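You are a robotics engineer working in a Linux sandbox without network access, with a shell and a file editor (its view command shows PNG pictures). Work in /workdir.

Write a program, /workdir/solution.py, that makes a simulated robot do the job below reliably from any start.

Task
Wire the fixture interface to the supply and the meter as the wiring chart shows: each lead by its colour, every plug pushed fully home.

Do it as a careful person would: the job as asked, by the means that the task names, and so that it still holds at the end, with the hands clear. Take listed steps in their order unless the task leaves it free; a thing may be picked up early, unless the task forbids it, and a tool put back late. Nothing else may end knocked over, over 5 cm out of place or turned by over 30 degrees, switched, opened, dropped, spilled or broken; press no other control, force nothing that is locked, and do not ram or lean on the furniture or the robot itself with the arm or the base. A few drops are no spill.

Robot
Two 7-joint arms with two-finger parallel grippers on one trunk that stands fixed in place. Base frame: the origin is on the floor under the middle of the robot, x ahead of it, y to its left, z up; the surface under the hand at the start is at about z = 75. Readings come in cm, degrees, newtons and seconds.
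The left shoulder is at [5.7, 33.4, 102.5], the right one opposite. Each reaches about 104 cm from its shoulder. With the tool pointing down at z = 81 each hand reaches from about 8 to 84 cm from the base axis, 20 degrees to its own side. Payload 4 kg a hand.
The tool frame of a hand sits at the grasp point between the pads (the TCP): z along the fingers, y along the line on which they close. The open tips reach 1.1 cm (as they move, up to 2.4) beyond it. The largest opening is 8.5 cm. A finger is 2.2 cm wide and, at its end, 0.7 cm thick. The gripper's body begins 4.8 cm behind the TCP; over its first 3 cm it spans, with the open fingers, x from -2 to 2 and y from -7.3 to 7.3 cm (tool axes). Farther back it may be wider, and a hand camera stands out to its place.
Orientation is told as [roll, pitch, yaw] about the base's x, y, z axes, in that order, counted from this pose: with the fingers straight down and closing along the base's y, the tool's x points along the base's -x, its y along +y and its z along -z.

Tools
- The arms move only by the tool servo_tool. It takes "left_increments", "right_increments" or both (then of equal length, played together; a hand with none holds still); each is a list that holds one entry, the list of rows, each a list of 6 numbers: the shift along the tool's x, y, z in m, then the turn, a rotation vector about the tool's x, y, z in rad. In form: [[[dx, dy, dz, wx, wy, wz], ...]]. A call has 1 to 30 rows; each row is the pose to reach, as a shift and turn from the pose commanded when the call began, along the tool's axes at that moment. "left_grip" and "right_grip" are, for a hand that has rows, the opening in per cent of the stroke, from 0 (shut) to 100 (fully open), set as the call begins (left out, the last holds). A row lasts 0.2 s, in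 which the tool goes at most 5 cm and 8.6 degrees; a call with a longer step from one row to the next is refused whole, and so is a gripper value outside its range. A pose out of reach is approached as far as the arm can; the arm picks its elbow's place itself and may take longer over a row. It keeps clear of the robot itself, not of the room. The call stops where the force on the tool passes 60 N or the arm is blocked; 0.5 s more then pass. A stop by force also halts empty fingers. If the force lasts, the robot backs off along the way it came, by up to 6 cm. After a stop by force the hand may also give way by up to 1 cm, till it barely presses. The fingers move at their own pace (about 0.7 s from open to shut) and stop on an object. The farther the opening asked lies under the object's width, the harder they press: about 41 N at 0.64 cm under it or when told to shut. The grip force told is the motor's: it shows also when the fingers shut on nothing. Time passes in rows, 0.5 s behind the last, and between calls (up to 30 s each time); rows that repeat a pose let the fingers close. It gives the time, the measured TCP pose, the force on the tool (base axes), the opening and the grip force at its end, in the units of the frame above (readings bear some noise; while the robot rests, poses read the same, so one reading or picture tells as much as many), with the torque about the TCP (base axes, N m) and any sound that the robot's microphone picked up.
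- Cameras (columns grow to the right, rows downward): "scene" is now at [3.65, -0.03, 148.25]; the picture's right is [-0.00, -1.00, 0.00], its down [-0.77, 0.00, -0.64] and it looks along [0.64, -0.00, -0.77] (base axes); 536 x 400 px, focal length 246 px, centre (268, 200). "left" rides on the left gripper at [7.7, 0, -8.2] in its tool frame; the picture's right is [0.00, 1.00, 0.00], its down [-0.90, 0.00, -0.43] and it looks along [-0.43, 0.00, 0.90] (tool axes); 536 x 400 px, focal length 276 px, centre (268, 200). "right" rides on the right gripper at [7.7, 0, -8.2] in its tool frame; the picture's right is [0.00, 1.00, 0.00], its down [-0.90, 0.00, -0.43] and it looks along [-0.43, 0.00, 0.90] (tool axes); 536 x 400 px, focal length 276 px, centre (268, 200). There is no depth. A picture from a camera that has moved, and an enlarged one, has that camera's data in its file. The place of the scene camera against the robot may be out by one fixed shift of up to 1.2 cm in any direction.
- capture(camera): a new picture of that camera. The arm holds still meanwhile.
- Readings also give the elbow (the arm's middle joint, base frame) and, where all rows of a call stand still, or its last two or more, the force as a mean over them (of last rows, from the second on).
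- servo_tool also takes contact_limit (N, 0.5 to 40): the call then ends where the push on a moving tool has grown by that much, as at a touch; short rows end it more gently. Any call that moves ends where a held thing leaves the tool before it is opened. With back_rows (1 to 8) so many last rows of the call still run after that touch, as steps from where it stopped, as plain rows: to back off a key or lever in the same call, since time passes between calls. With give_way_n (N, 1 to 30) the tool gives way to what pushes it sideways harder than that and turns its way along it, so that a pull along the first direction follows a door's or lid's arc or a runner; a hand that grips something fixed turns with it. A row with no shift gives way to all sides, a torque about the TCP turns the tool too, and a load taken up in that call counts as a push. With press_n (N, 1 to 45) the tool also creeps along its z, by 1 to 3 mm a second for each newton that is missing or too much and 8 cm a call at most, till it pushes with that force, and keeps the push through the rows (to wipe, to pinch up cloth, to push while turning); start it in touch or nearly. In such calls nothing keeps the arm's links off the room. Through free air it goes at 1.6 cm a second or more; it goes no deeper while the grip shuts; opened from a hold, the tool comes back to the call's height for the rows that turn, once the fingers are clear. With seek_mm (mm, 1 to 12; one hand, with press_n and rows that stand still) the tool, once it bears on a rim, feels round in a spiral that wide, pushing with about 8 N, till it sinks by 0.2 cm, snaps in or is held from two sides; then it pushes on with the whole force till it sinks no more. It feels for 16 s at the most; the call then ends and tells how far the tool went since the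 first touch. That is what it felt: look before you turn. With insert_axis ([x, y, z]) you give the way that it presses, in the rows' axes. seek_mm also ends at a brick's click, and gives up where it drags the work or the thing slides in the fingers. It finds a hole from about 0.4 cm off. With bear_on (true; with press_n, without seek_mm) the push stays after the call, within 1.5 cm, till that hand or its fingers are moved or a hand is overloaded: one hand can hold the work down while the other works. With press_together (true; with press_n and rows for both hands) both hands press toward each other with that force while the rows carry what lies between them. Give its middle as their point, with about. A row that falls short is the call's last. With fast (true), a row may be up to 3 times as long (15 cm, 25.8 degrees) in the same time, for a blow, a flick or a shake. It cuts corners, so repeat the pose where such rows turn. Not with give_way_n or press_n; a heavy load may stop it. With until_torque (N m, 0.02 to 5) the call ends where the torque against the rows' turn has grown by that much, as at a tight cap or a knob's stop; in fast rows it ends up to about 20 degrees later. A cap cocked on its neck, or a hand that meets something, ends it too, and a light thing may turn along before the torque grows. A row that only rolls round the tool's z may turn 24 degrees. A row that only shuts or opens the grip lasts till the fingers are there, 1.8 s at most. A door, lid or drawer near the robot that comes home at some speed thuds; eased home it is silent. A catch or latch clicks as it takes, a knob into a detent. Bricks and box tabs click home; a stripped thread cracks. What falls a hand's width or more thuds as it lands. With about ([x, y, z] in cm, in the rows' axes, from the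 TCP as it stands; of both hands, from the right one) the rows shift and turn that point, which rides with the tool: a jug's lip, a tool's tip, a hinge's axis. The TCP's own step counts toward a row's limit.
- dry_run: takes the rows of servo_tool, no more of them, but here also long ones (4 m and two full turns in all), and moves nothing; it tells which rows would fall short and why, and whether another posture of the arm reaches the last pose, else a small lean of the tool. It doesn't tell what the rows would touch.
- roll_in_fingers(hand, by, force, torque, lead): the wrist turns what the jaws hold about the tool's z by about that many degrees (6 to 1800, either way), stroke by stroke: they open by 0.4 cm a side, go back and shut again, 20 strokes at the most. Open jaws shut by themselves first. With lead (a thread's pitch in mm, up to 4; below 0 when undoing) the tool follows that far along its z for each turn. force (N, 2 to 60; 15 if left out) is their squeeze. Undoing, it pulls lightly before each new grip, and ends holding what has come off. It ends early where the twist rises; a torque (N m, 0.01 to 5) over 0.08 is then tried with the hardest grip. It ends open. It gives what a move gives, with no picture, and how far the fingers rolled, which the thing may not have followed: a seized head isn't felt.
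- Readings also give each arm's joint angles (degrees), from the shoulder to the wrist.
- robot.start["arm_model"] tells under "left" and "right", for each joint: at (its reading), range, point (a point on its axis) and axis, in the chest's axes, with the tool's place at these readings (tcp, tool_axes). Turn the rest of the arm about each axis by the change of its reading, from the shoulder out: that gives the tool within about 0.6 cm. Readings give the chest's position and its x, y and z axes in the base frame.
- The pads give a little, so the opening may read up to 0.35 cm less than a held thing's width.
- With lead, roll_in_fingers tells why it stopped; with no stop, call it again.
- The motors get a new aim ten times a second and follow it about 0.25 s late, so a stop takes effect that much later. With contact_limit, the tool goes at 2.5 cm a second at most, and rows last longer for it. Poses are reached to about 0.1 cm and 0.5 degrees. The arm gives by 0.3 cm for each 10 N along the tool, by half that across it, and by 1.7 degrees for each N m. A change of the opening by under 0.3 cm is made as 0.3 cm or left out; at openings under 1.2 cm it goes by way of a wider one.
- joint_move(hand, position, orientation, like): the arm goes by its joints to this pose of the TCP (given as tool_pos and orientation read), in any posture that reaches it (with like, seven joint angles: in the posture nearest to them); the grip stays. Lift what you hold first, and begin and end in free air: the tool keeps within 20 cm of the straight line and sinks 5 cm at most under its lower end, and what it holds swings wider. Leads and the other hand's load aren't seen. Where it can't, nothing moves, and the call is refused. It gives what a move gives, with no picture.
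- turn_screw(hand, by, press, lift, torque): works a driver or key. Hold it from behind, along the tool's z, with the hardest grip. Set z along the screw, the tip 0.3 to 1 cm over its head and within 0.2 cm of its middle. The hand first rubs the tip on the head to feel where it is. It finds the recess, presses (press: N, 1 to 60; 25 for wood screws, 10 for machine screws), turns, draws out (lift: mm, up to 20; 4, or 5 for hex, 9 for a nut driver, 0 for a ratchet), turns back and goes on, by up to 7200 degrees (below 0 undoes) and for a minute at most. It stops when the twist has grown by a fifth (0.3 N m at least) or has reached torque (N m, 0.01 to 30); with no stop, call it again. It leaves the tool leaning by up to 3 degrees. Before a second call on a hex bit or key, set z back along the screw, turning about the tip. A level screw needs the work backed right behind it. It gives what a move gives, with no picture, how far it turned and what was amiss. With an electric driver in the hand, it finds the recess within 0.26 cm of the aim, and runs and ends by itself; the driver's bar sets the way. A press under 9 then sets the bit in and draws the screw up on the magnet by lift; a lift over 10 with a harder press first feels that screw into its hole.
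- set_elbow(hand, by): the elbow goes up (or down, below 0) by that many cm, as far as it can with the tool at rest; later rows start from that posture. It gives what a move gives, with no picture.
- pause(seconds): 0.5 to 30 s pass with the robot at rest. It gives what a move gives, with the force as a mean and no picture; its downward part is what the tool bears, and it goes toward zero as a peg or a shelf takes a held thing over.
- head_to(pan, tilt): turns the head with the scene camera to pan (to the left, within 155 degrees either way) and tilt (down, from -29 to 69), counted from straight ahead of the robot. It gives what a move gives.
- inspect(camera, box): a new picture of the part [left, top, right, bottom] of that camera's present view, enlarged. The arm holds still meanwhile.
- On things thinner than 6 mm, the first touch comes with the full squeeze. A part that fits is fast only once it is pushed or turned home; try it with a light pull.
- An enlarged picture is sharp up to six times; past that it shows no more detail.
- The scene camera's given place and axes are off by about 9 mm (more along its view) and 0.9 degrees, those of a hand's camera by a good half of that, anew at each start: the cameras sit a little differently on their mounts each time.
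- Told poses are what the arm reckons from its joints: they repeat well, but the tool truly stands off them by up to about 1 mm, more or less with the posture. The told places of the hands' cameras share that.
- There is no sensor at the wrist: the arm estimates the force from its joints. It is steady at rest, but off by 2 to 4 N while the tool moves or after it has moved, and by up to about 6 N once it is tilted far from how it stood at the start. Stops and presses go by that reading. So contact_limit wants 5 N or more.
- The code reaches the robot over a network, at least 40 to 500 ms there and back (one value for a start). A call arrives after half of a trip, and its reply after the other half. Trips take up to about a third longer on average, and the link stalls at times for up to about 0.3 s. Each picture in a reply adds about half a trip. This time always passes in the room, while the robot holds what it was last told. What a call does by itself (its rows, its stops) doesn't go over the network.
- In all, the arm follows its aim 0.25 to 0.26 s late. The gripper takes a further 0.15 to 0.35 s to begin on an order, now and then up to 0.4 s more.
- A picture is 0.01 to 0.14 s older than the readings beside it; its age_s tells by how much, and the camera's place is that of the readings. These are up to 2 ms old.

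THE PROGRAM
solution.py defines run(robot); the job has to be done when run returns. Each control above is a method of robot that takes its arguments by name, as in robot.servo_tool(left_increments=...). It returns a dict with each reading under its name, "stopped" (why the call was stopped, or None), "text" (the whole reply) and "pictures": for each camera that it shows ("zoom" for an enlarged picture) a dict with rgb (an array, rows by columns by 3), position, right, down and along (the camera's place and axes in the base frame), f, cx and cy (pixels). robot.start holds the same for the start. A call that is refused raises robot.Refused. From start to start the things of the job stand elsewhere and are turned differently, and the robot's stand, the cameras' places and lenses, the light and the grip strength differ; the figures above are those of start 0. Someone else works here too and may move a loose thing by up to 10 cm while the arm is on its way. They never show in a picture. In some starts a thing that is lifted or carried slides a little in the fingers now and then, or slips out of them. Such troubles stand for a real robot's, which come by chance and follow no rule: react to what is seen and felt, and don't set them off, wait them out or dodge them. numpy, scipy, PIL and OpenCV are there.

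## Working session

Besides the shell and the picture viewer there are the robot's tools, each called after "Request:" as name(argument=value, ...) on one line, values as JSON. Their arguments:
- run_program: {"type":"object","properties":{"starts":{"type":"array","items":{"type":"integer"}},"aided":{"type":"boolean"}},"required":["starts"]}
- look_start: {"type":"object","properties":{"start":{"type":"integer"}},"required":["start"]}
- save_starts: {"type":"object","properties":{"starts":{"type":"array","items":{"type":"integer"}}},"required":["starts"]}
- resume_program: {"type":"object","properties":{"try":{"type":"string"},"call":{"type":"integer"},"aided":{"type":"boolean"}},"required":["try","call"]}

Start 0 reads:
time: 0.0
left_tool_pos: [46.66, 27.86, 110.17]
left_orientation: [0.0, -0.2, 0.0]
left_force: [0.0, 0.0, 0.0]
left_torque: [0.0, 0.0, 0.0]
left_width: 8.53
left_gripper_force: 0.0
left_joint angles: [-34.8, 24.1, -64.9, 79.7, 21.8, 89.5, 151.8]
left_elbow: [19.18, 43.29, 141.11]
right_tool_pos: [44.52, -11.47, 110.45]
right_orientation: [0.0, 0.0, 0.0]
right_force: [0.0, 0.0, 0.0]
right_torque: [0.0, 0.0, 0.0]
right_width: 8.53
right_gripper_force: 0.0
right_joint angles: [12.4, 19.5, -24.9, 73.9, 8.1, 88.3, 143.7]
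right_elbow: [19.6, -30.61, 142.21]
chest position: [0.01, -0.01, 102.5]
chest axes: [[1.0, 0.0, 0.0], [0.0, 1.0, 0.0], [0.0, 0.0, 1.0]]
head pan, tilt: [-0.2, 50.3]
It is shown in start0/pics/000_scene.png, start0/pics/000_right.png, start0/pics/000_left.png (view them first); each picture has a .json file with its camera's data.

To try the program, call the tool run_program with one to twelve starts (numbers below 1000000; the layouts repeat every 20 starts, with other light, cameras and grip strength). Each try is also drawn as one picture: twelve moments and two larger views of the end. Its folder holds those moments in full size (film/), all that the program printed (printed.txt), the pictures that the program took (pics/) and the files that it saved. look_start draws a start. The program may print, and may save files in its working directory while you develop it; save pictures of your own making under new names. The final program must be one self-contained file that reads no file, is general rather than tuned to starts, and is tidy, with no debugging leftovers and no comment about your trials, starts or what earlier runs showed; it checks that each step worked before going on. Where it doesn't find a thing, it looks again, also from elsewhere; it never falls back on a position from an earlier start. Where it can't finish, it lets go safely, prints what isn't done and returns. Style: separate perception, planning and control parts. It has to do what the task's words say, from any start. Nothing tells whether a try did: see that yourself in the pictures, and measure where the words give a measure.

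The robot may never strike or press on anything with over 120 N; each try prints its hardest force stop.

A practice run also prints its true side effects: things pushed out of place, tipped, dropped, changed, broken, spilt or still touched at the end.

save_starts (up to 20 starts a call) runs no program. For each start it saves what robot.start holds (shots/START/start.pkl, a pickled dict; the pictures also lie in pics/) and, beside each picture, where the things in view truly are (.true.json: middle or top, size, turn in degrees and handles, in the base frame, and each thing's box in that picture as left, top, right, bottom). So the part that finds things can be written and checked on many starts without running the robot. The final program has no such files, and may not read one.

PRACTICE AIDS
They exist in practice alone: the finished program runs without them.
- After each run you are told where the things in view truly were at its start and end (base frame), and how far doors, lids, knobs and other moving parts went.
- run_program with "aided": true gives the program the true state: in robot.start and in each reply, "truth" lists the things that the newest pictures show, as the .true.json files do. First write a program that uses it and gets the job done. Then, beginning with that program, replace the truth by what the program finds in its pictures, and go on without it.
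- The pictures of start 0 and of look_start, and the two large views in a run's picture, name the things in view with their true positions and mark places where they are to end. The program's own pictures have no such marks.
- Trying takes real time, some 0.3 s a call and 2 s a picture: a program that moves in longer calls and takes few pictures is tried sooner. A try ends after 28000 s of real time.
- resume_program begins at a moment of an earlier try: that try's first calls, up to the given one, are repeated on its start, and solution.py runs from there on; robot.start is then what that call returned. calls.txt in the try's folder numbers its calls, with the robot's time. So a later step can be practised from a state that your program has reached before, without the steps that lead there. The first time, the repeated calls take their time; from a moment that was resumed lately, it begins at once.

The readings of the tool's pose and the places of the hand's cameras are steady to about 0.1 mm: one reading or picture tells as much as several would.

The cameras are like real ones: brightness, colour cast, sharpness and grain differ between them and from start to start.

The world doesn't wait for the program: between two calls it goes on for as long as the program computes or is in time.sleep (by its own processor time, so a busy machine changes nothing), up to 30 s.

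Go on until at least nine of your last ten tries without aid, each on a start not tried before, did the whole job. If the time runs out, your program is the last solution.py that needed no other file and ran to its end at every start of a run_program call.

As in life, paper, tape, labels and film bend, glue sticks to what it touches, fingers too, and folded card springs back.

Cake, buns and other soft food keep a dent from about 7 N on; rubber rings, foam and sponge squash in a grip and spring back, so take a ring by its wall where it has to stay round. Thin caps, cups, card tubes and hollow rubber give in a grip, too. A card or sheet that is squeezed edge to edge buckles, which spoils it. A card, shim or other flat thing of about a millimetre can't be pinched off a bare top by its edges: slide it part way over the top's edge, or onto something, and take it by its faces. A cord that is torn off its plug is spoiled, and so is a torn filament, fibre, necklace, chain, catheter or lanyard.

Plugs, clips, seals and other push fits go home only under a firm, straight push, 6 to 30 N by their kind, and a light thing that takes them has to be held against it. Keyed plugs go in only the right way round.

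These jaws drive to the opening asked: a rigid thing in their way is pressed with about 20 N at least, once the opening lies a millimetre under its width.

```bash
cd /workdir; ls -laR . | head -50; cat start0/pics/*.json; nproc; free -g; python3 -V; pip list 2>/dev/null
```

```text
.:
total 16
drwxr-xr-x  4 agent agent 4096 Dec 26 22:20 .
drwxr-xr-x 22 root  root  4096 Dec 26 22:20 ..
drwxr-xr-x  2 agent agent 4096 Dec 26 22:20 pics
drwxr-xr-x  3 agent agent 4096 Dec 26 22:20 start0

./pics:
total 8
drwxr-xr-x 2 agent agent 4096 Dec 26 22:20 .
drwxr-xr-x 4 agent agent 4096 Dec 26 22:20 ..

./start0:
total 12
drwxr-xr-x 3 agent agent 4096 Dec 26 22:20 .
drwxr-xr-x 4 agent agent 4096 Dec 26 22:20 ..
drwxr-xr-x 2 agent agent 4096 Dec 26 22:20 pics

./start0/pics:
total 920
drwxr-xr-x 2 agent agent   4096 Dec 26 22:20 .
drwxr-xr-x 3 agent agent   4096 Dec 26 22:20 ..
-rw-r--r-- 1 agent agent    194 Jan  1  1970 000_left.json
-rw-r--r-- 1 agent agent 313145 Jan  1  1970 000_left.png
-rw-r--r-- 1 agent agent    193 Jan  1  1970 000_right.json
-rw-r--r-- 1 agent agent 296182 Jan  1  1970 000_right.png
-rw-r--r-- 1 agent agent    193 Jan  1  1970 000_scene.json
-rw-r--r-- 1 agent agent 305437 Jan  1  1970 000_scene.png
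{"position": [38.96, 27.88, 118.32], "right": [-0.0001, 1.0, 0.0017], "down": [0.9012, -0.0006, 0.4335], "along": [0.4335, 0.0016, -0.9012], "f": 275.8, "cx": 268.0, "cy": 200.0, "age_s": 0.023}{"position": [36.77, -11.5, 118.6], "right": [-0.0001, 1.0, 0.0011], "down": [0.9024, -0.0005, 0.4309], "along": [0.4309, 0.0009, -0.9024], "f": 275.8, "cx": 268.0, "cy": 200.0, "age_s": 0.016}{"position": [3.65, -0.03, 148.25], "right": [-0.0033, -1.0, 0.0], "down": [-0.7695, 0.0026, -0.6387], "along": [0.6387, -0.0021, -0.7695], "f": 246.0, "cx": 268.0, "cy": 200.0, "age_s": 0.028}2
               total        used        free      shared  buff/cache   available
Mem:               3           0           3           0           0           3
Swap:              0           0           0
Python 3.13.15
```

View /workdir/start0/pics/000_scene.png

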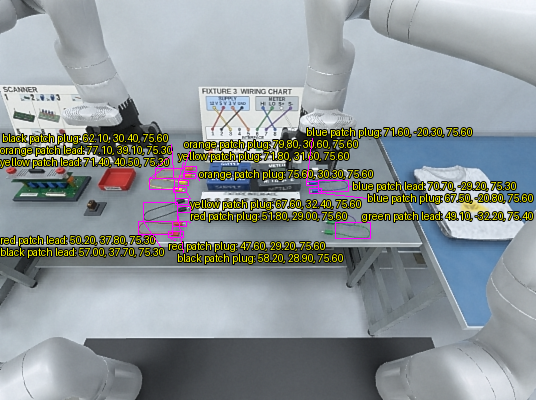

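View /workdir/start0/pics/000_right.png

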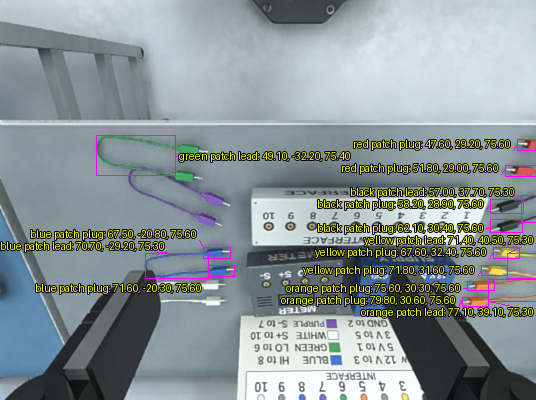

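View /workdir/start0/pics/000_left.png

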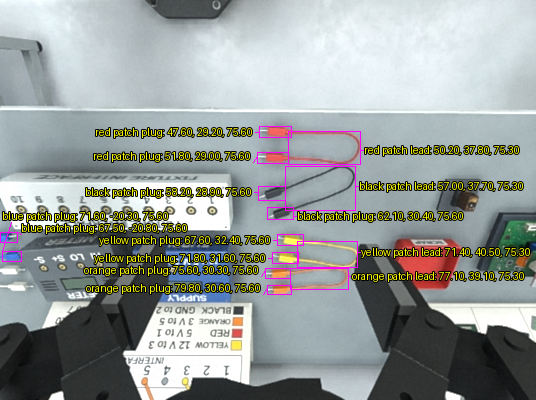

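Request:
save_starts(starts=[0,1,2,3,4,5,6,7,8,9,10,11,12,13,14,15,16,17,18,19])

```text
shots/0: start.pkl, pics/000_scene.true.json, pics/000_right.true.json, pics/000_left.true.json
shots/1: start.pkl, pics/000_scene.true.json, pics/000_right.true.json, pics/000_left.true.json
shots/2: start.pkl, pics/000_scene.true.json, pics/000_right.true.json, pics/000_left.true.json
shots/3: start.pkl, pics/000_scene.true.json, pics/000_right.true.json, pics/000_left.true.json
shots/4: start.pkl, pics/000_scene.true.json, pics/000_right.true.json, pics/000_left.true.json
shots/5: start.pkl, pics/000_scene.true.json, pics/000_right.true.json, pics/000_left.true.json
shots/6: start.pkl, pics/000_scene.true.json, pics/000_right.true.json, pics/000_left.true.json
shots/7: start.pkl, pics/000_scene.true.json, pics/000_right.true.json, pics/000_left.true.json
shots/8: start.pkl, pics/000_scene.true.json, pics/000_right.true.json, pics/000_left.true.json
shots/9: start.pkl, pics/000_scene.true.json, pics/000_right.true.json, pics/000_left.true.json
shots/10: start.pkl, pics/000_scene.true.json, pics/000_right.true.json, pics/000_left.true.json
shots/11: start.pkl, pics/000_scene.true.json, pics/000_right.true.json, pics/000_left.true.json
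shots/12: start.pkl, pics/000_scene.true.json, pics/000_right.true.json, pics/000_left.true.json
shots/13: start.pkl, pics/000_scene.true.json, pics/000_right.true.json, pics/000_left.true.json
shots/14: start.pkl, pics/000_scene.true.json, pics/000_right.true.json, pics/000_left.true.json
shots/15: start.pkl, pics/000_scene.true.json, pics/000_right.true.json, pics/000_left.true.json
shots/16: start.pkl, pics/000_scene.true.json, pics/000_right.true.json, pics/000_left.true.json
shots/17: start.pkl, pics/000_scene.true.json, pics/000_right.true.json, pics/000_left.true.json
shots/18: start.pkl, pics/000_scene.true.json, pics/000_right.true.json, pics/000_left.true.json
shots/19: start.pkl, pics/000_scene.true.json, pics/000_right.true.json, pics/000_left.true.json
```

```bash
cd /workdir; ls shots/0 shots/0/pics; for c in scene left right; do echo $c; cat shots/0/pics/000_$c.true.json; echo; done; python3 -c "
import pickle
s=pickle.load(open('shots/0/start.pkl','rb'))
for k,v in s.items():
    if k=='pictures':
        for c,p in v.items(): print(c,{a:(b if a!='rgb' else b.shape) for a,b in p.items()})
    else: print(k,repr(v))
"; python3 -c "
import numpy, scipy, PIL, cv2; print(numpy.__version__, scipy.__version__, PIL.__version__, cv2.__version__)"; python3 -c "import matplotlib" ; fc-list | head; find / -name "*.ttf" 2>/dev/null | head
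```

```text
shots/0:
pics
start.pkl

shots/0/pics:
000_left.json
000_left.png
000_left.true.json
000_right.json
000_right.png
000_right.true.json
000_scene.json
000_scene.png
000_scene.true.json
scene
{"time_s": 0.0, "things": [{"name": "yellow patch lead", "centre": [71.4, 40.5, 75.3], "corners": [[70.8, 45.4, 75.2], [68.1, 34.7, 75.6], [72.2, 33.9, 75.6], [74.0, 44.6, 75.2]], "top_z": 75.6, "box": [149, 178, 178, 189]}, {"name": "yellow patch plug", "centre": [67.6, 32.4, 75.6], "size": [1.3, 1.3, 5.0], "yaw": 169.0, "tilt": 90, "foot_top_z": [75.0, 76.3], "box": [173, 187, 186, 192]}, {"name": "yellow patch plug", "centre": [71.8, 31.6, 75.6], "size": [1.3, 1.3, 5.0], "yaw": 169.0, "tilt": 90, "foot_top_z": [75.0, 76.3], "box": [178, 180, 188, 185]}, {"name": "red patch lead", "centre": [50.2, 37.8, 75.3], "corners": [[49.0, 42.6, 75.2], [47.7, 31.6, 75.6], [51.9, 31.4, 75.6], [52.3, 42.1, 75.2]], "top_z": 75.6, "box": [138, 221, 172, 234]}, {"name": "red patch plug", "centre": [47.6, 29.2, 75.6], "size": [1.3, 1.3, 5.0], "yaw": 177.0, "tilt": 90, "foot_top_z": [75.0, 76.3], "box": [168, 231, 183, 237]}, {"name": "red patch plug", "centre": [51.8, 29.0, 75.6], "size": [1.3, 1.3, 5.0], "yaw": 177.0, "tilt": 90, "foot_top_z": [75.0, 76.3], "box": [172, 221, 186, 226]}, {"name": "orange patch lead", "centre": [77.1, 39.1, 75.3], "corners": [[78.6, 43.7, 75.2], [75.2, 43.7, 75.2], [75.4, 32.7, 75.6], [79.6, 33.0, 75.6]], "top_z": 75.6, "box": [155, 168, 184, 178]}, {"name": "orange patch plug", "centre": [75.6, 30.3, 75.6], "size": [1.3, 1.3, 5.0], "yaw": -176.0, "tilt": 90, "foot_top_z": [75.0, 76.3], "box": [183, 173, 195, 178]}, {"name": "orange patch plug", "centre": [79.8, 30.6, 75.6], "size": [1.3, 1.3, 5.0], "yaw": -176.0, "tilt": 90, "foot_top_z": [75.0, 76.3], "box":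 [184, 166, 196, 171]}, {"name": "black patch lead", "centre": [57.0, 37.7, 75.3], "corners": [[56.3, 42.7, 75.2], [53.6, 41.3, 75.2], [57.3, 31.1, 75.6], [61.3, 32.6, 75.6]], "top_z": 75.6, "box": [143, 202, 177, 221]}, {"name": "black patch plug", "centre": [58.2, 28.9, 75.6], "size": [1.3, 1.3, 5.0], "yaw": -159.0, "tilt": 90, "foot_top_z": [75.0, 76.3], "box": [177, 206, 190, 212]}, {"name": "black patch plug", "centre": [62.1, 30.4, 75.6], "size": [1.3, 1.3, 5.0], "yaw": -159.0, "tilt": 90, "foot_top_z": [75.0, 76.3], "box": [175, 198, 188, 204]}, {"name": "blue patch lead", "centre": [70.7, -29.2, 75.3], "corners": [[71.9, -22.6, 75.6], [67.8, -23.2, 75.6], [70.1, -34.3, 75.2], [72.8, -33.8, 75.2]], "top_z": 75.6, "box": [318, 180, 348, 191]}, {"name": "blue patch plug", "centre": [67.5, -20.8, 75.6], "size": [1.3, 1.3, 5.0], "yaw": 7.0, "tilt": 90, "foot_top_z": [75.0, 76.3], "box": [309, 188, 321, 193]}, {"name": "blue patch plug", "centre": [71.6, -20.3, 75.6], "size": [1.3, 1.3, 5.0], "yaw": 7.0, "tilt": 90, "foot_top_z": [75.0, 76.3], "box": [306, 181, 318, 185]}, {"name": "green patch lead", "centre": [49.1, -32.2, 75.4], "corners": [[48.0, -25.4, 75.7], [46.7, -36.7, 75.2], [49.9, -37.3, 75.4], [52.3, -26.7, 75.7]], "top_z": 75.7, "box": [335, 222, 370, 238]}]}
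left
{"time_s": 0.0, "things": [{"name": "yellow patch lead", "centre": [71.4, 40.5, 75.3], "corners": [[70.8, 45.4, 75.2], [68.1, 34.7, 75.6], [72.2, 33.9, 75.6], [74.0, 44.6, 75.2]], "top_z": 75.6, "box": [297, 241, 357, 267]}, {"name": "yellow patch plug", "centre": [67.6, 32.4, 75.6], "size": [1.3, 1.3, 5.0], "yaw": 169.0, "tilt": 90, "foot_top_z": [75.0, 76.3], "box": [277, 234, 303, 245]}, {"name": "yellow patch plug", "centre": [71.8, 31.6, 75.6], "size": [1.3, 1.3, 5.0], "yaw": 169.0, "tilt": 90, "foot_top_z": [75.0, 76.3], "box": [272, 252, 298, 263]}, {"name": "red patch lead", "centre": [50.2, 37.8, 75.3], "corners": [[49.0, 42.6, 75.2], [47.7, 31.6, 75.6], [51.9, 31.4, 75.6], [52.3, 42.1, 75.2]], "top_z": 75.6, "box": [288, 131, 360, 164]}, {"name": "red patch plug", "centre": [47.6, 29.2, 75.6], "size": [1.3, 1.3, 5.0], "yaw": 177.0, "tilt": 90, "foot_top_z": [75.0, 76.3], "box": [259, 126, 291, 137]}, {"name": "red patch plug", "centre": [51.8, 29.0, 75.6], "size": [1.3, 1.3, 5.0], "yaw": 177.0, "tilt": 90, "foot_top_z": [75.0, 76.3], "box": [257, 152, 288, 163]}, {"name": "orange patch lead", "centre": [77.1, 39.1, 75.3], "corners": [[78.6, 43.7, 75.2], [75.2, 43.7, 75.2], [75.4, 32.7, 75.6], [79.6, 33.0, 75.6]], "top_z": 75.6, "box": [290, 268, 348, 289]}, {"name": "orange patch plug", "centre": [75.6, 30.3, 75.6], "size": [1.3, 1.3, 5.0], "yaw": -176.0, "tilt": 90, "foot_top_z": [75.0, 76.3], "box": [265, 268, 290, 278]}, {"name": "orange patch plug", "centre": [79.8, 30.6, 75.6], "size": [1.3, 1.3, 5.0], "yaw": -176.0, "tilt": 90, "foot_top_z": [75.0, 76.3], "box": [267, 285, 291, 294]}, {"name": "black patch lead", "centre": [57.0, 37.7, 75.3], "corners": [[56.3, 42.7, 75.2], [53.6, 41.3, 75.2], [57.3, 31.1, 75.6], [61.3, 32.6, 75.6]], "top_z": 75.6, "box":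 [285, 166, 355, 210]}, {"name": "black patch plug", "centre": [58.2, 28.9, 75.6], "size": [1.3, 1.3, 5.0], "yaw": -159.0, "tilt": 90, "foot_top_z": [75.0, 76.3], "box": [258, 186, 285, 200]}, {"name": "black patch plug", "centre": [62.1, 30.4, 75.6], "size": [1.3, 1.3, 5.0], "yaw": -159.0, "tilt": 90, "foot_top_z": [75.0, 76.3], "box": [267, 207, 293, 219]}, {"name": "blue patch lead", "centre": [70.7, -29.2, 75.3], "corners": [[71.9, -22.6, 75.6], [67.8, -23.2, 75.6], [70.1, -34.3, 75.2], [72.8, -33.8, 75.2]], "top_z": 75.6}, {"name": "blue patch plug", "centre": [67.5, -20.8, 75.6], "size": [1.3, 1.3, 5.0], "yaw": 7.0, "tilt": 90, "foot_top_z": [75.0, 76.3], "box": [0, 232, 17, 242]}, {"name": "blue patch plug", "centre": [71.6, -20.3, 75.6], "size": [1.3, 1.3, 5.0], "yaw": 7.0, "tilt": 90, "foot_top_z": [75.0, 76.3], "box": [2, 251, 21, 261]}, {"name": "green patch lead", "centre": [49.1, -32.2, 75.4], "corners": [[48.0, -25.4, 75.7], [46.7, -36.7, 75.2], [49.9, -37.3, 75.4], [52.3, -26.7, 75.7]], "top_z": 75.7}]}
right
{"time_s": 0.0, "things": [{"name": "yellow patch lead", "centre": [71.4, 40.5, 75.3], "corners": [[70.8, 45.4, 75.2], [68.1, 34.7, 75.6], [72.2, 33.9, 75.6], [74.0, 44.6, 75.2]], "top_z": 75.6, "box": [507, 253, 536, 278]}, {"name": "yellow patch plug", "centre": [67.6, 32.4, 75.6], "size": [1.3, 1.3, 5.0], "yaw": 169.0, "tilt": 90, "foot_top_z": [75.0, 76.3], "box": [493, 247, 519, 258]}, {"name": "yellow patch plug", "centre": [71.8, 31.6, 75.6], "size": [1.3, 1.3, 5.0], "yaw": 169.0, "tilt": 90, "foot_top_z": [75.0, 76.3], "box": [481, 265, 507, 275]}, {"name": "red patch lead", "centre": [50.2, 37.8, 75.3], "corners": [[49.0, 42.6, 75.2], [47.7, 31.6, 75.6], [51.9, 31.4, 75.6], [52.3, 42.1, 75.2]], "top_z": 75.6}, {"name": "red patch plug", "centre":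 [47.6, 29.2, 75.6], "size": [1.3, 1.3, 5.0], "yaw": 177.0, "tilt": 90, "foot_top_z": [75.0, 76.3], "box": [517, 139, 536, 150]}, {"name": "red patch plug", "centre": [51.8, 29.0, 75.6], "size": [1.3, 1.3, 5.0], "yaw": 177.0, "tilt": 90, "foot_top_z": [75.0, 76.3], "box": [505, 165, 536, 176]}, {"name": "orange patch lead", "centre": [77.1, 39.1, 75.3], "corners": [[78.6, 43.7, 75.2], [75.2, 43.7, 75.2], [75.4, 32.7, 75.6], [79.6, 33.0, 75.6]], "top_z": 75.6, "box": [488, 279, 536, 301]}, {"name": "orange patch plug", "centre": [75.6, 30.3, 75.6], "size": [1.3, 1.3, 5.0], "yaw": -176.0, "tilt": 90, "foot_top_z": [75.0, 76.3], "box": [467, 281, 494, 290]}, {"name": "orange patch plug", "centre": [79.8, 30.6, 75.6], "size": [1.3, 1.3, 5.0], "yaw": -176.0, "tilt": 90, "foot_top_z": [75.0, 76.3], "box": [462, 297, 488, 306]}, {"name": "black patch lead", "centre": [57.0, 37.7, 75.3], "corners": [[56.3, 42.7, 75.2], [53.6, 41.3, 75.2], [57.3, 31.1, 75.6], [61.3, 32.6, 75.6]], "top_z": 75.6, "box": [521, 195, 536, 222]}, {"name": "black patch plug", "centre": [58.2, 28.9, 75.6], "size": [1.3, 1.3, 5.0], "yaw": -159.0, "tilt": 90, "foot_top_z": [75.0, 76.3], "box": [490, 199, 523, 213]}, {"name": "black patch plug", "centre": [62.1, 30.4, 75.6], "size": [1.3, 1.3, 5.0], "yaw": -159.0, "tilt": 90, "foot_top_z": [75.0, 76.3], "box": [490, 219, 522, 232]}, {"name": "blue patch lead", "centre": [70.7, -29.2, 75.3], "corners": [[71.9, -22.6, 75.6], [67.8, -23.2, 75.6], [70.1, -34.3, 75.2], [72.8, -33.8, 75.2]], "top_z": 75.6, "box": [145, 253, 208, 278]}, {"name": "blue patch plug", "centre": [67.5, -20.8, 75.6], "size": [1.3, 1.3, 5.0], "yaw": 7.0, "tilt": 90, "foot_top_z": [75.0, 76.3], "box": [203, 247, 230, 258]}, {"name": "blue patch plug", "centre": [71.6, -20.3, 75.6], "size":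 [1.3, 1.3, 5.0], "yaw": 7.0, "tilt": 90, "foot_top_z": [75.0, 76.3], "box": [208, 265, 234, 276]}, {"name": "green patch lead", "centre": [49.1, -32.2, 75.4], "corners": [[48.0, -25.4, 75.7], [46.7, -36.7, 75.2], [49.9, -37.3, 75.4], [52.3, -26.7, 75.7]], "top_z": 75.7, "box": [96, 135, 175, 175]}]}
stopped None
text 'time: 0.0\nleft_tool_pos: [46.66, 27.86, 110.17]\nleft_orientation: [0.0, -0.2, 0.0]\nleft_force: [0.0, 0.0, 0.0]\nleft_torque: [0.0, 0.0, 0.0]\nleft_width: 8.53\nleft_gripper_force: 0.0\nleft_joint angles: [-34.8, 24.1, -64.9, 79.7, 21.8, 89.5, 151.8]\nleft_elbow: [19.18, 43.29, 141.11]\nright_tool_pos: [44.52, -11.47, 110.45]\nright_orientation: [0.0, 0.0, 0.0]\nright_force: [0.0, 0.0, 0.0]\nright_torque: [0.0, 0.0, 0.0]\nright_width: 8.53\nright_gripper_force: 0.0\nright_joint angles: [12.4, 19.5, -24.9, 73.9, 8.1, 88.3, 143.7]\nright_elbow: [19.6, -30.61, 142.21]\nchest position: [0.01, -0.01, 102.5]\nchest axes: [[1.0, 0.0, 0.0], [0.0, 1.0, 0.0], [0.0, 0.0, 1.0]]\nhead pan, tilt: [-0.2, 50.3]'
time 0.0
left_tool_pos [46.66, 27.86, 110.17]
left_orientation [0.0, -0.2, 0.0]
left_force [0.0, 0.0, 0.0]
left_torque [0.0, 0.0, 0.0]
left_width 8.53
left_gripper_force 0.0
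left_joint angles [-34.8, 24.1, -64.9, 79.7, 21.8, 89.5, 151.8]
left_elbow [19.18, 43.29, 141.11]
right_tool_pos [44.52, -11.47, 110.45]
right_orientation [0.0, 0.0, 0.0]
right_force [0.0, 0.0, 0.0]
right_torque [0.0, 0.0, 0.0]
right_width 8.53
right_gripper_force 0.0
right_joint angles [12.4, 19.5, -24.9, 73.9, 8.1, 88.3, 143.7]
right_elbow [19.6, -30.61, 142.21]
chest position [0.01, -0.01, 102.5]
chest axes [[1.0, 0.0, 0.0], [0.0, 1.0, 0.0], [0.0, 0.0, 1.0]]
head pan, tilt [-0.2, 50.3]
scene {'position': array([ 3.6500e+00, -3.0000e-02,  1.4825e+02]), 'right': array([-0.0033, -1.    ,  0.    ]), 'down': array([-0.7695,  0.0026, -0.6387]), 'along': array([ 0.6387, -0.0021, -0.7695]), 'f': 246.0, 'cx': 268.0, 'cy': 200.0, 'age_s': 0.028, 'rgb': (400, 536, 3)}
right {'position': array([ 36.77, -11.5 , 118.6 ]), 'right': array([-1.0e-04,  1.0e+00,  1.1e-03]), 'down': array([ 9.024e-01, -5.000e-04,  4.309e-01]), 'along': array([ 4.309e-01,  9.000e-04, -9.024e-01]), 'f': 275.8, 'cx': 268.0, 'cy': 200.0, 'age_s': 0.016, 'rgb': (400, 536, 3)}
left {'position': array([ 38.96,  27.88, 118.32]), 'right': array([-1.0e-04,  1.0e+00,  1.7e-03]), 'down': array([ 9.012e-01, -6.000e-04,  4.335e-01]), 'along': array([ 0.4335,  0.0016, -0.9012]), 'f': 275.8, 'cx': 268.0, 'cy': 200.0, 'age_s': 0.023, 'rgb': (400, 536, 3)}
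arm_model {'left': {'at': [-34.8, 24.13, -64.93, 79.69, 21.85, 89.47, 151.81], 'range': [[-175.0, 175.0], [-126.0, 126.0], [-175.0, 175.0], [2.0, 145.0], [-175.0, 175.0], [-117.0, 117.0], [-175.0, 175.0]], 'point': [[6.0, 33.0, -12.84], [5.69, 33.44, 0.0], [12.39, 38.87, 19.2], [19.18, 43.26, 38.64], [37.26, 32.88, 38.72], [46.59, 27.86, 38.65], [46.63, 27.86, 21.9]], 'axis': [[0.0, 0.0, -1.0], [-0.5707, 0.8211, 0.0], [0.3357, 0.2333, 0.9126], [0.4369, 0.8198, -0.3703], [0.8811, -0.4728, -0.0071], [0.4729, 0.8811, 0.002], [0.0028, 0.0008, -1.0]], 'slides': [False, False, False, False, False, False, False], 'tcp': [46.67, 27.87, 7.7], 'tool_axes': [[-1.0, 0.0006, -0.0028], [0.0006, 1.0, 0.0008], [0.0028, 0.0008, -1.0]]}, 'right': {'at': [12.42, 19.5, -24.92, 73.89, 8.07, 88.32, 143.67], 'range': [[-175.0, 175.0], [-126.0, 126.0], [-175.0, 175.0], [2.0, 145.0], [-175.0, 175.0], [-117.0, 117.0], [-175.0, 175.0]], 'point': [[6.0, -33.0, -12.84], [6.12, -33.52, 0.0], [13.11, -32.64, 19.83], [19.6, -30.62, 39.75], [36.01, -17.77, 39.23], [44.53, -11.48, 38.92], [44.52, -11.47, 22.18]], 'axis': [[0.0, 0.0, 1.0], [-0.2152, 0.9766, 0.0], [-0.3259, -0.0718, -0.9427], [-0.583, 0.8002, 0.1406], [-0.8055, -0.5919, 0.0293], [-0.5922, 0.8058, 0.0002], [0.0001, -0.0002, 1.0]], 'slides': [False, False, False, False, False, False, False], 'tcp': [44.52, -11.46, 7.97], 'tool_axes': [[-1.0, 0.0003, 0.0001], [0.0003, 1.0, 0.0002], [-0.0001, 0.0002, -1.0]]}}
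2.3.5 1.16.1 12.3.0 4.12.0
  File "<string>", line 1, in <module>
    import matplotlib
ModuleNotFoundError: No module named 'matplotlib'
bash: fc-list: command not found
```

```bash
cd /workdir; mkdir -p tmp; cat > tmp/mont.py <<'E'
import pickle, numpy as np, cv2
from PIL import Image
S=[pickle.load(open(f'shots/{i}/start.pkl','rb')) for i in range(20)]
for k in range(2):
    ims=[]
    for i in range(k*10,k*10+10):
        im=S[i]['pictures']['scene']['rgb'][60:280,60:476]
        im=cv2.resize(im,None,fx=2,fy=2,interpolation=cv2.INTER_CUBIC).copy()
        cv2.putText(im,str(i),(5,30),0,1,(255,0,0),2)
        ims.append(im)
    Image.fromarray(np.vstack([np.hstack(ims[j:j+2]) for j in range(0,10,2)])).save(f'tmp/scenes{k}.png')
for i,s in enumerate(S):
    print(i,s['left_tool_pos'],s['left_orientation'],s['right_tool_pos'],s['right_orientation'],s['chest position'],s['head pan, tilt'],s['pictures']['scene']['f'],s['pictures']['left']['f'],s['pictures']['right']['f'])
E
python3 tmp/mont.py
```

```text
0 [46.66, 27.86, 110.17] [0.0, -0.2, 0.0] [44.52, -11.47, 110.45] [0.0, 0.0, 0.0] [0.01, -0.01, 102.5] [-0.2, 50.3] 246.0 275.8 275.8
1 [51.16, 38.11, 106.09] [0.0, 0.0, -0.1] [52.71, -13.11, 101.28] [0.1, 0.0, 0.0] [0.01, -0.01, 102.48] [4.6, 55.2] 217.8 275.8 275.8
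2 [44.18, 12.79, 109.15] [-0.3, 0.0, 0.0] [40.84, -21.16, 110.16] [0.0, 0.0, 0.0] [0.02, -0.01, 102.49] [4.0, 45.8] 229.1 275.8 275.8
3 [44.31, 12.28, 104.71] [0.0, 0.0, 0.0] [50.24, -20.72, 100.96] [0.0, 0.1, 0.0] [0.01, -0.0, 102.48] [2.3, 59.2] 263.7 275.8 275.8
4 [50.32, 20.52, 104.3] [0.0, 0.0, 0.0] [51.52, -17.34, 104.41] [0.0, 0.0, 0.0] [-0.01, 0.02, 102.47] [0.6, 53.6] 228.4 275.8 275.8
5 [42.19, 18.23, 110.53] [0.0, 0.0, 0.0] [42.51, -17.66, 110.37] [0.0, -0.2, -0.1] [-0.0, -0.02, 102.47] [-9.2, 60.4] 235.1 275.8 275.8
6 [53.3, 32.04, 102.44] [0.0, 0.0, 0.0] [44.85, -9.93, 107.37] [-0.1, 0.1, 0.1] [-0.0, -0.01, 102.48] [9.2, 47.9] 212.8 275.8 275.8
7 [44.55, 11.46, 106.67] [0.1, -0.1, -0.2] [45.71, -29.41, 107.99] [0.0, -0.1, 0.0] [-0.01, 0.01, 102.48] [-11.9, 50.7] 212.5 275.8 275.8
8 [41.22, 20.35, 110.15] [0.0, 0.0, 0.0] [48.82, -23.92, 106.42] [0.1, -0.1, 0.0] [-0.01, 0.01, 102.48] [1.1, 57.4] 242.4 275.8 275.8
9 [50.41, 32.16, 103.1] [0.1, 0.0, 0.1] [51.56, -17.15, 104.4] [0.0, 0.0, 0.0] [0.01, 0.0, 102.48] [3.4, 62.0] 264.7 275.8 275.8
10 [48.4, 24.75, 104.67] [0.0, 0.0, 0.1] [44.85, -9.83, 109.09] [0.0, 0.0, 0.1] [-0.01, 0.02, 102.49] [1.4, 53.4] 215.9 275.8 275.8
11 [43.14, 15.94, 110.12] [0.0, 0.0, 0.0] [43.15, -15.9, 110.19] [0.0, 0.0, 0.0] [0.0, -0.01, 102.49] [-6.5, 54.3] 275.7 275.8 275.8
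12 [48.8, 23.97, 104.73] [-0.1, -0.1, 0.0] [47.79, -25.84, 107.04] [0.0, 0.0, 0.0] [0.01, 0.0, 102.49] [-0.5, 53.3] 236.4 275.8 275.8
13 [44.39, 11.89, 108.68] [0.0, 0.0, 0.0] [40.72, -21.52, 108.78] [0.0, 0.0, 0.0] [-0.02, -0.01, 102.48] [-6.9, 48.9] 277.5 275.8 275.8
14 [46.12, 28.73, 106.76] [0.0, 0.0, 0.0] [51.55, -17.22, 103.5] [0.0, 0.0, 0.0] [-0.01, -0.0, 102.49] [7.0, 64.1] 241.4 275.8 275.8
15 [45.16, 30.26, 107.04] [0.0, 0.0, 0.0] [43.5, -14.86, 109.75] [0.0, -0.1, 0.1] [0.02, -0.0, 102.48] [8.2, 59.3] 221.2 275.8 275.8
16 [47.93, 25.52, 108.0] [-0.2, 0.0, 0.0] [45.06, -9.2, 103.0] [0.0, 0.0, 0.0] [0.0, 0.0, 102.49] [4.8, 58.1] 239.3 275.8 275.8
17 [45.1, 8.9, 103.61] [0.0, 0.0, 0.0] [47.68, -26.08, 102.02] [0.0, -0.1, 0.0] [-0.0, 0.0, 102.49] [-7.2, 51.1] 232.4 275.8 275.8
18 [41.95, 18.84, 109.18] [-0.1, 0.0, 0.0] [44.42, -12.09, 110.51] [0.0, 0.0, 0.0] [0.0, -0.01, 102.48] [-0.5, 44.1] 238.3 275.8 275.8
19 [48.86, 23.8, 101.18] [0.0, 0.0, 0.1] [50.49, -20.07, 102.22] [0.0, 0.0, 0.0] [0.0, -0.0, 102.47] [0.6, 51.7] 251.8 275.8 275.8
```

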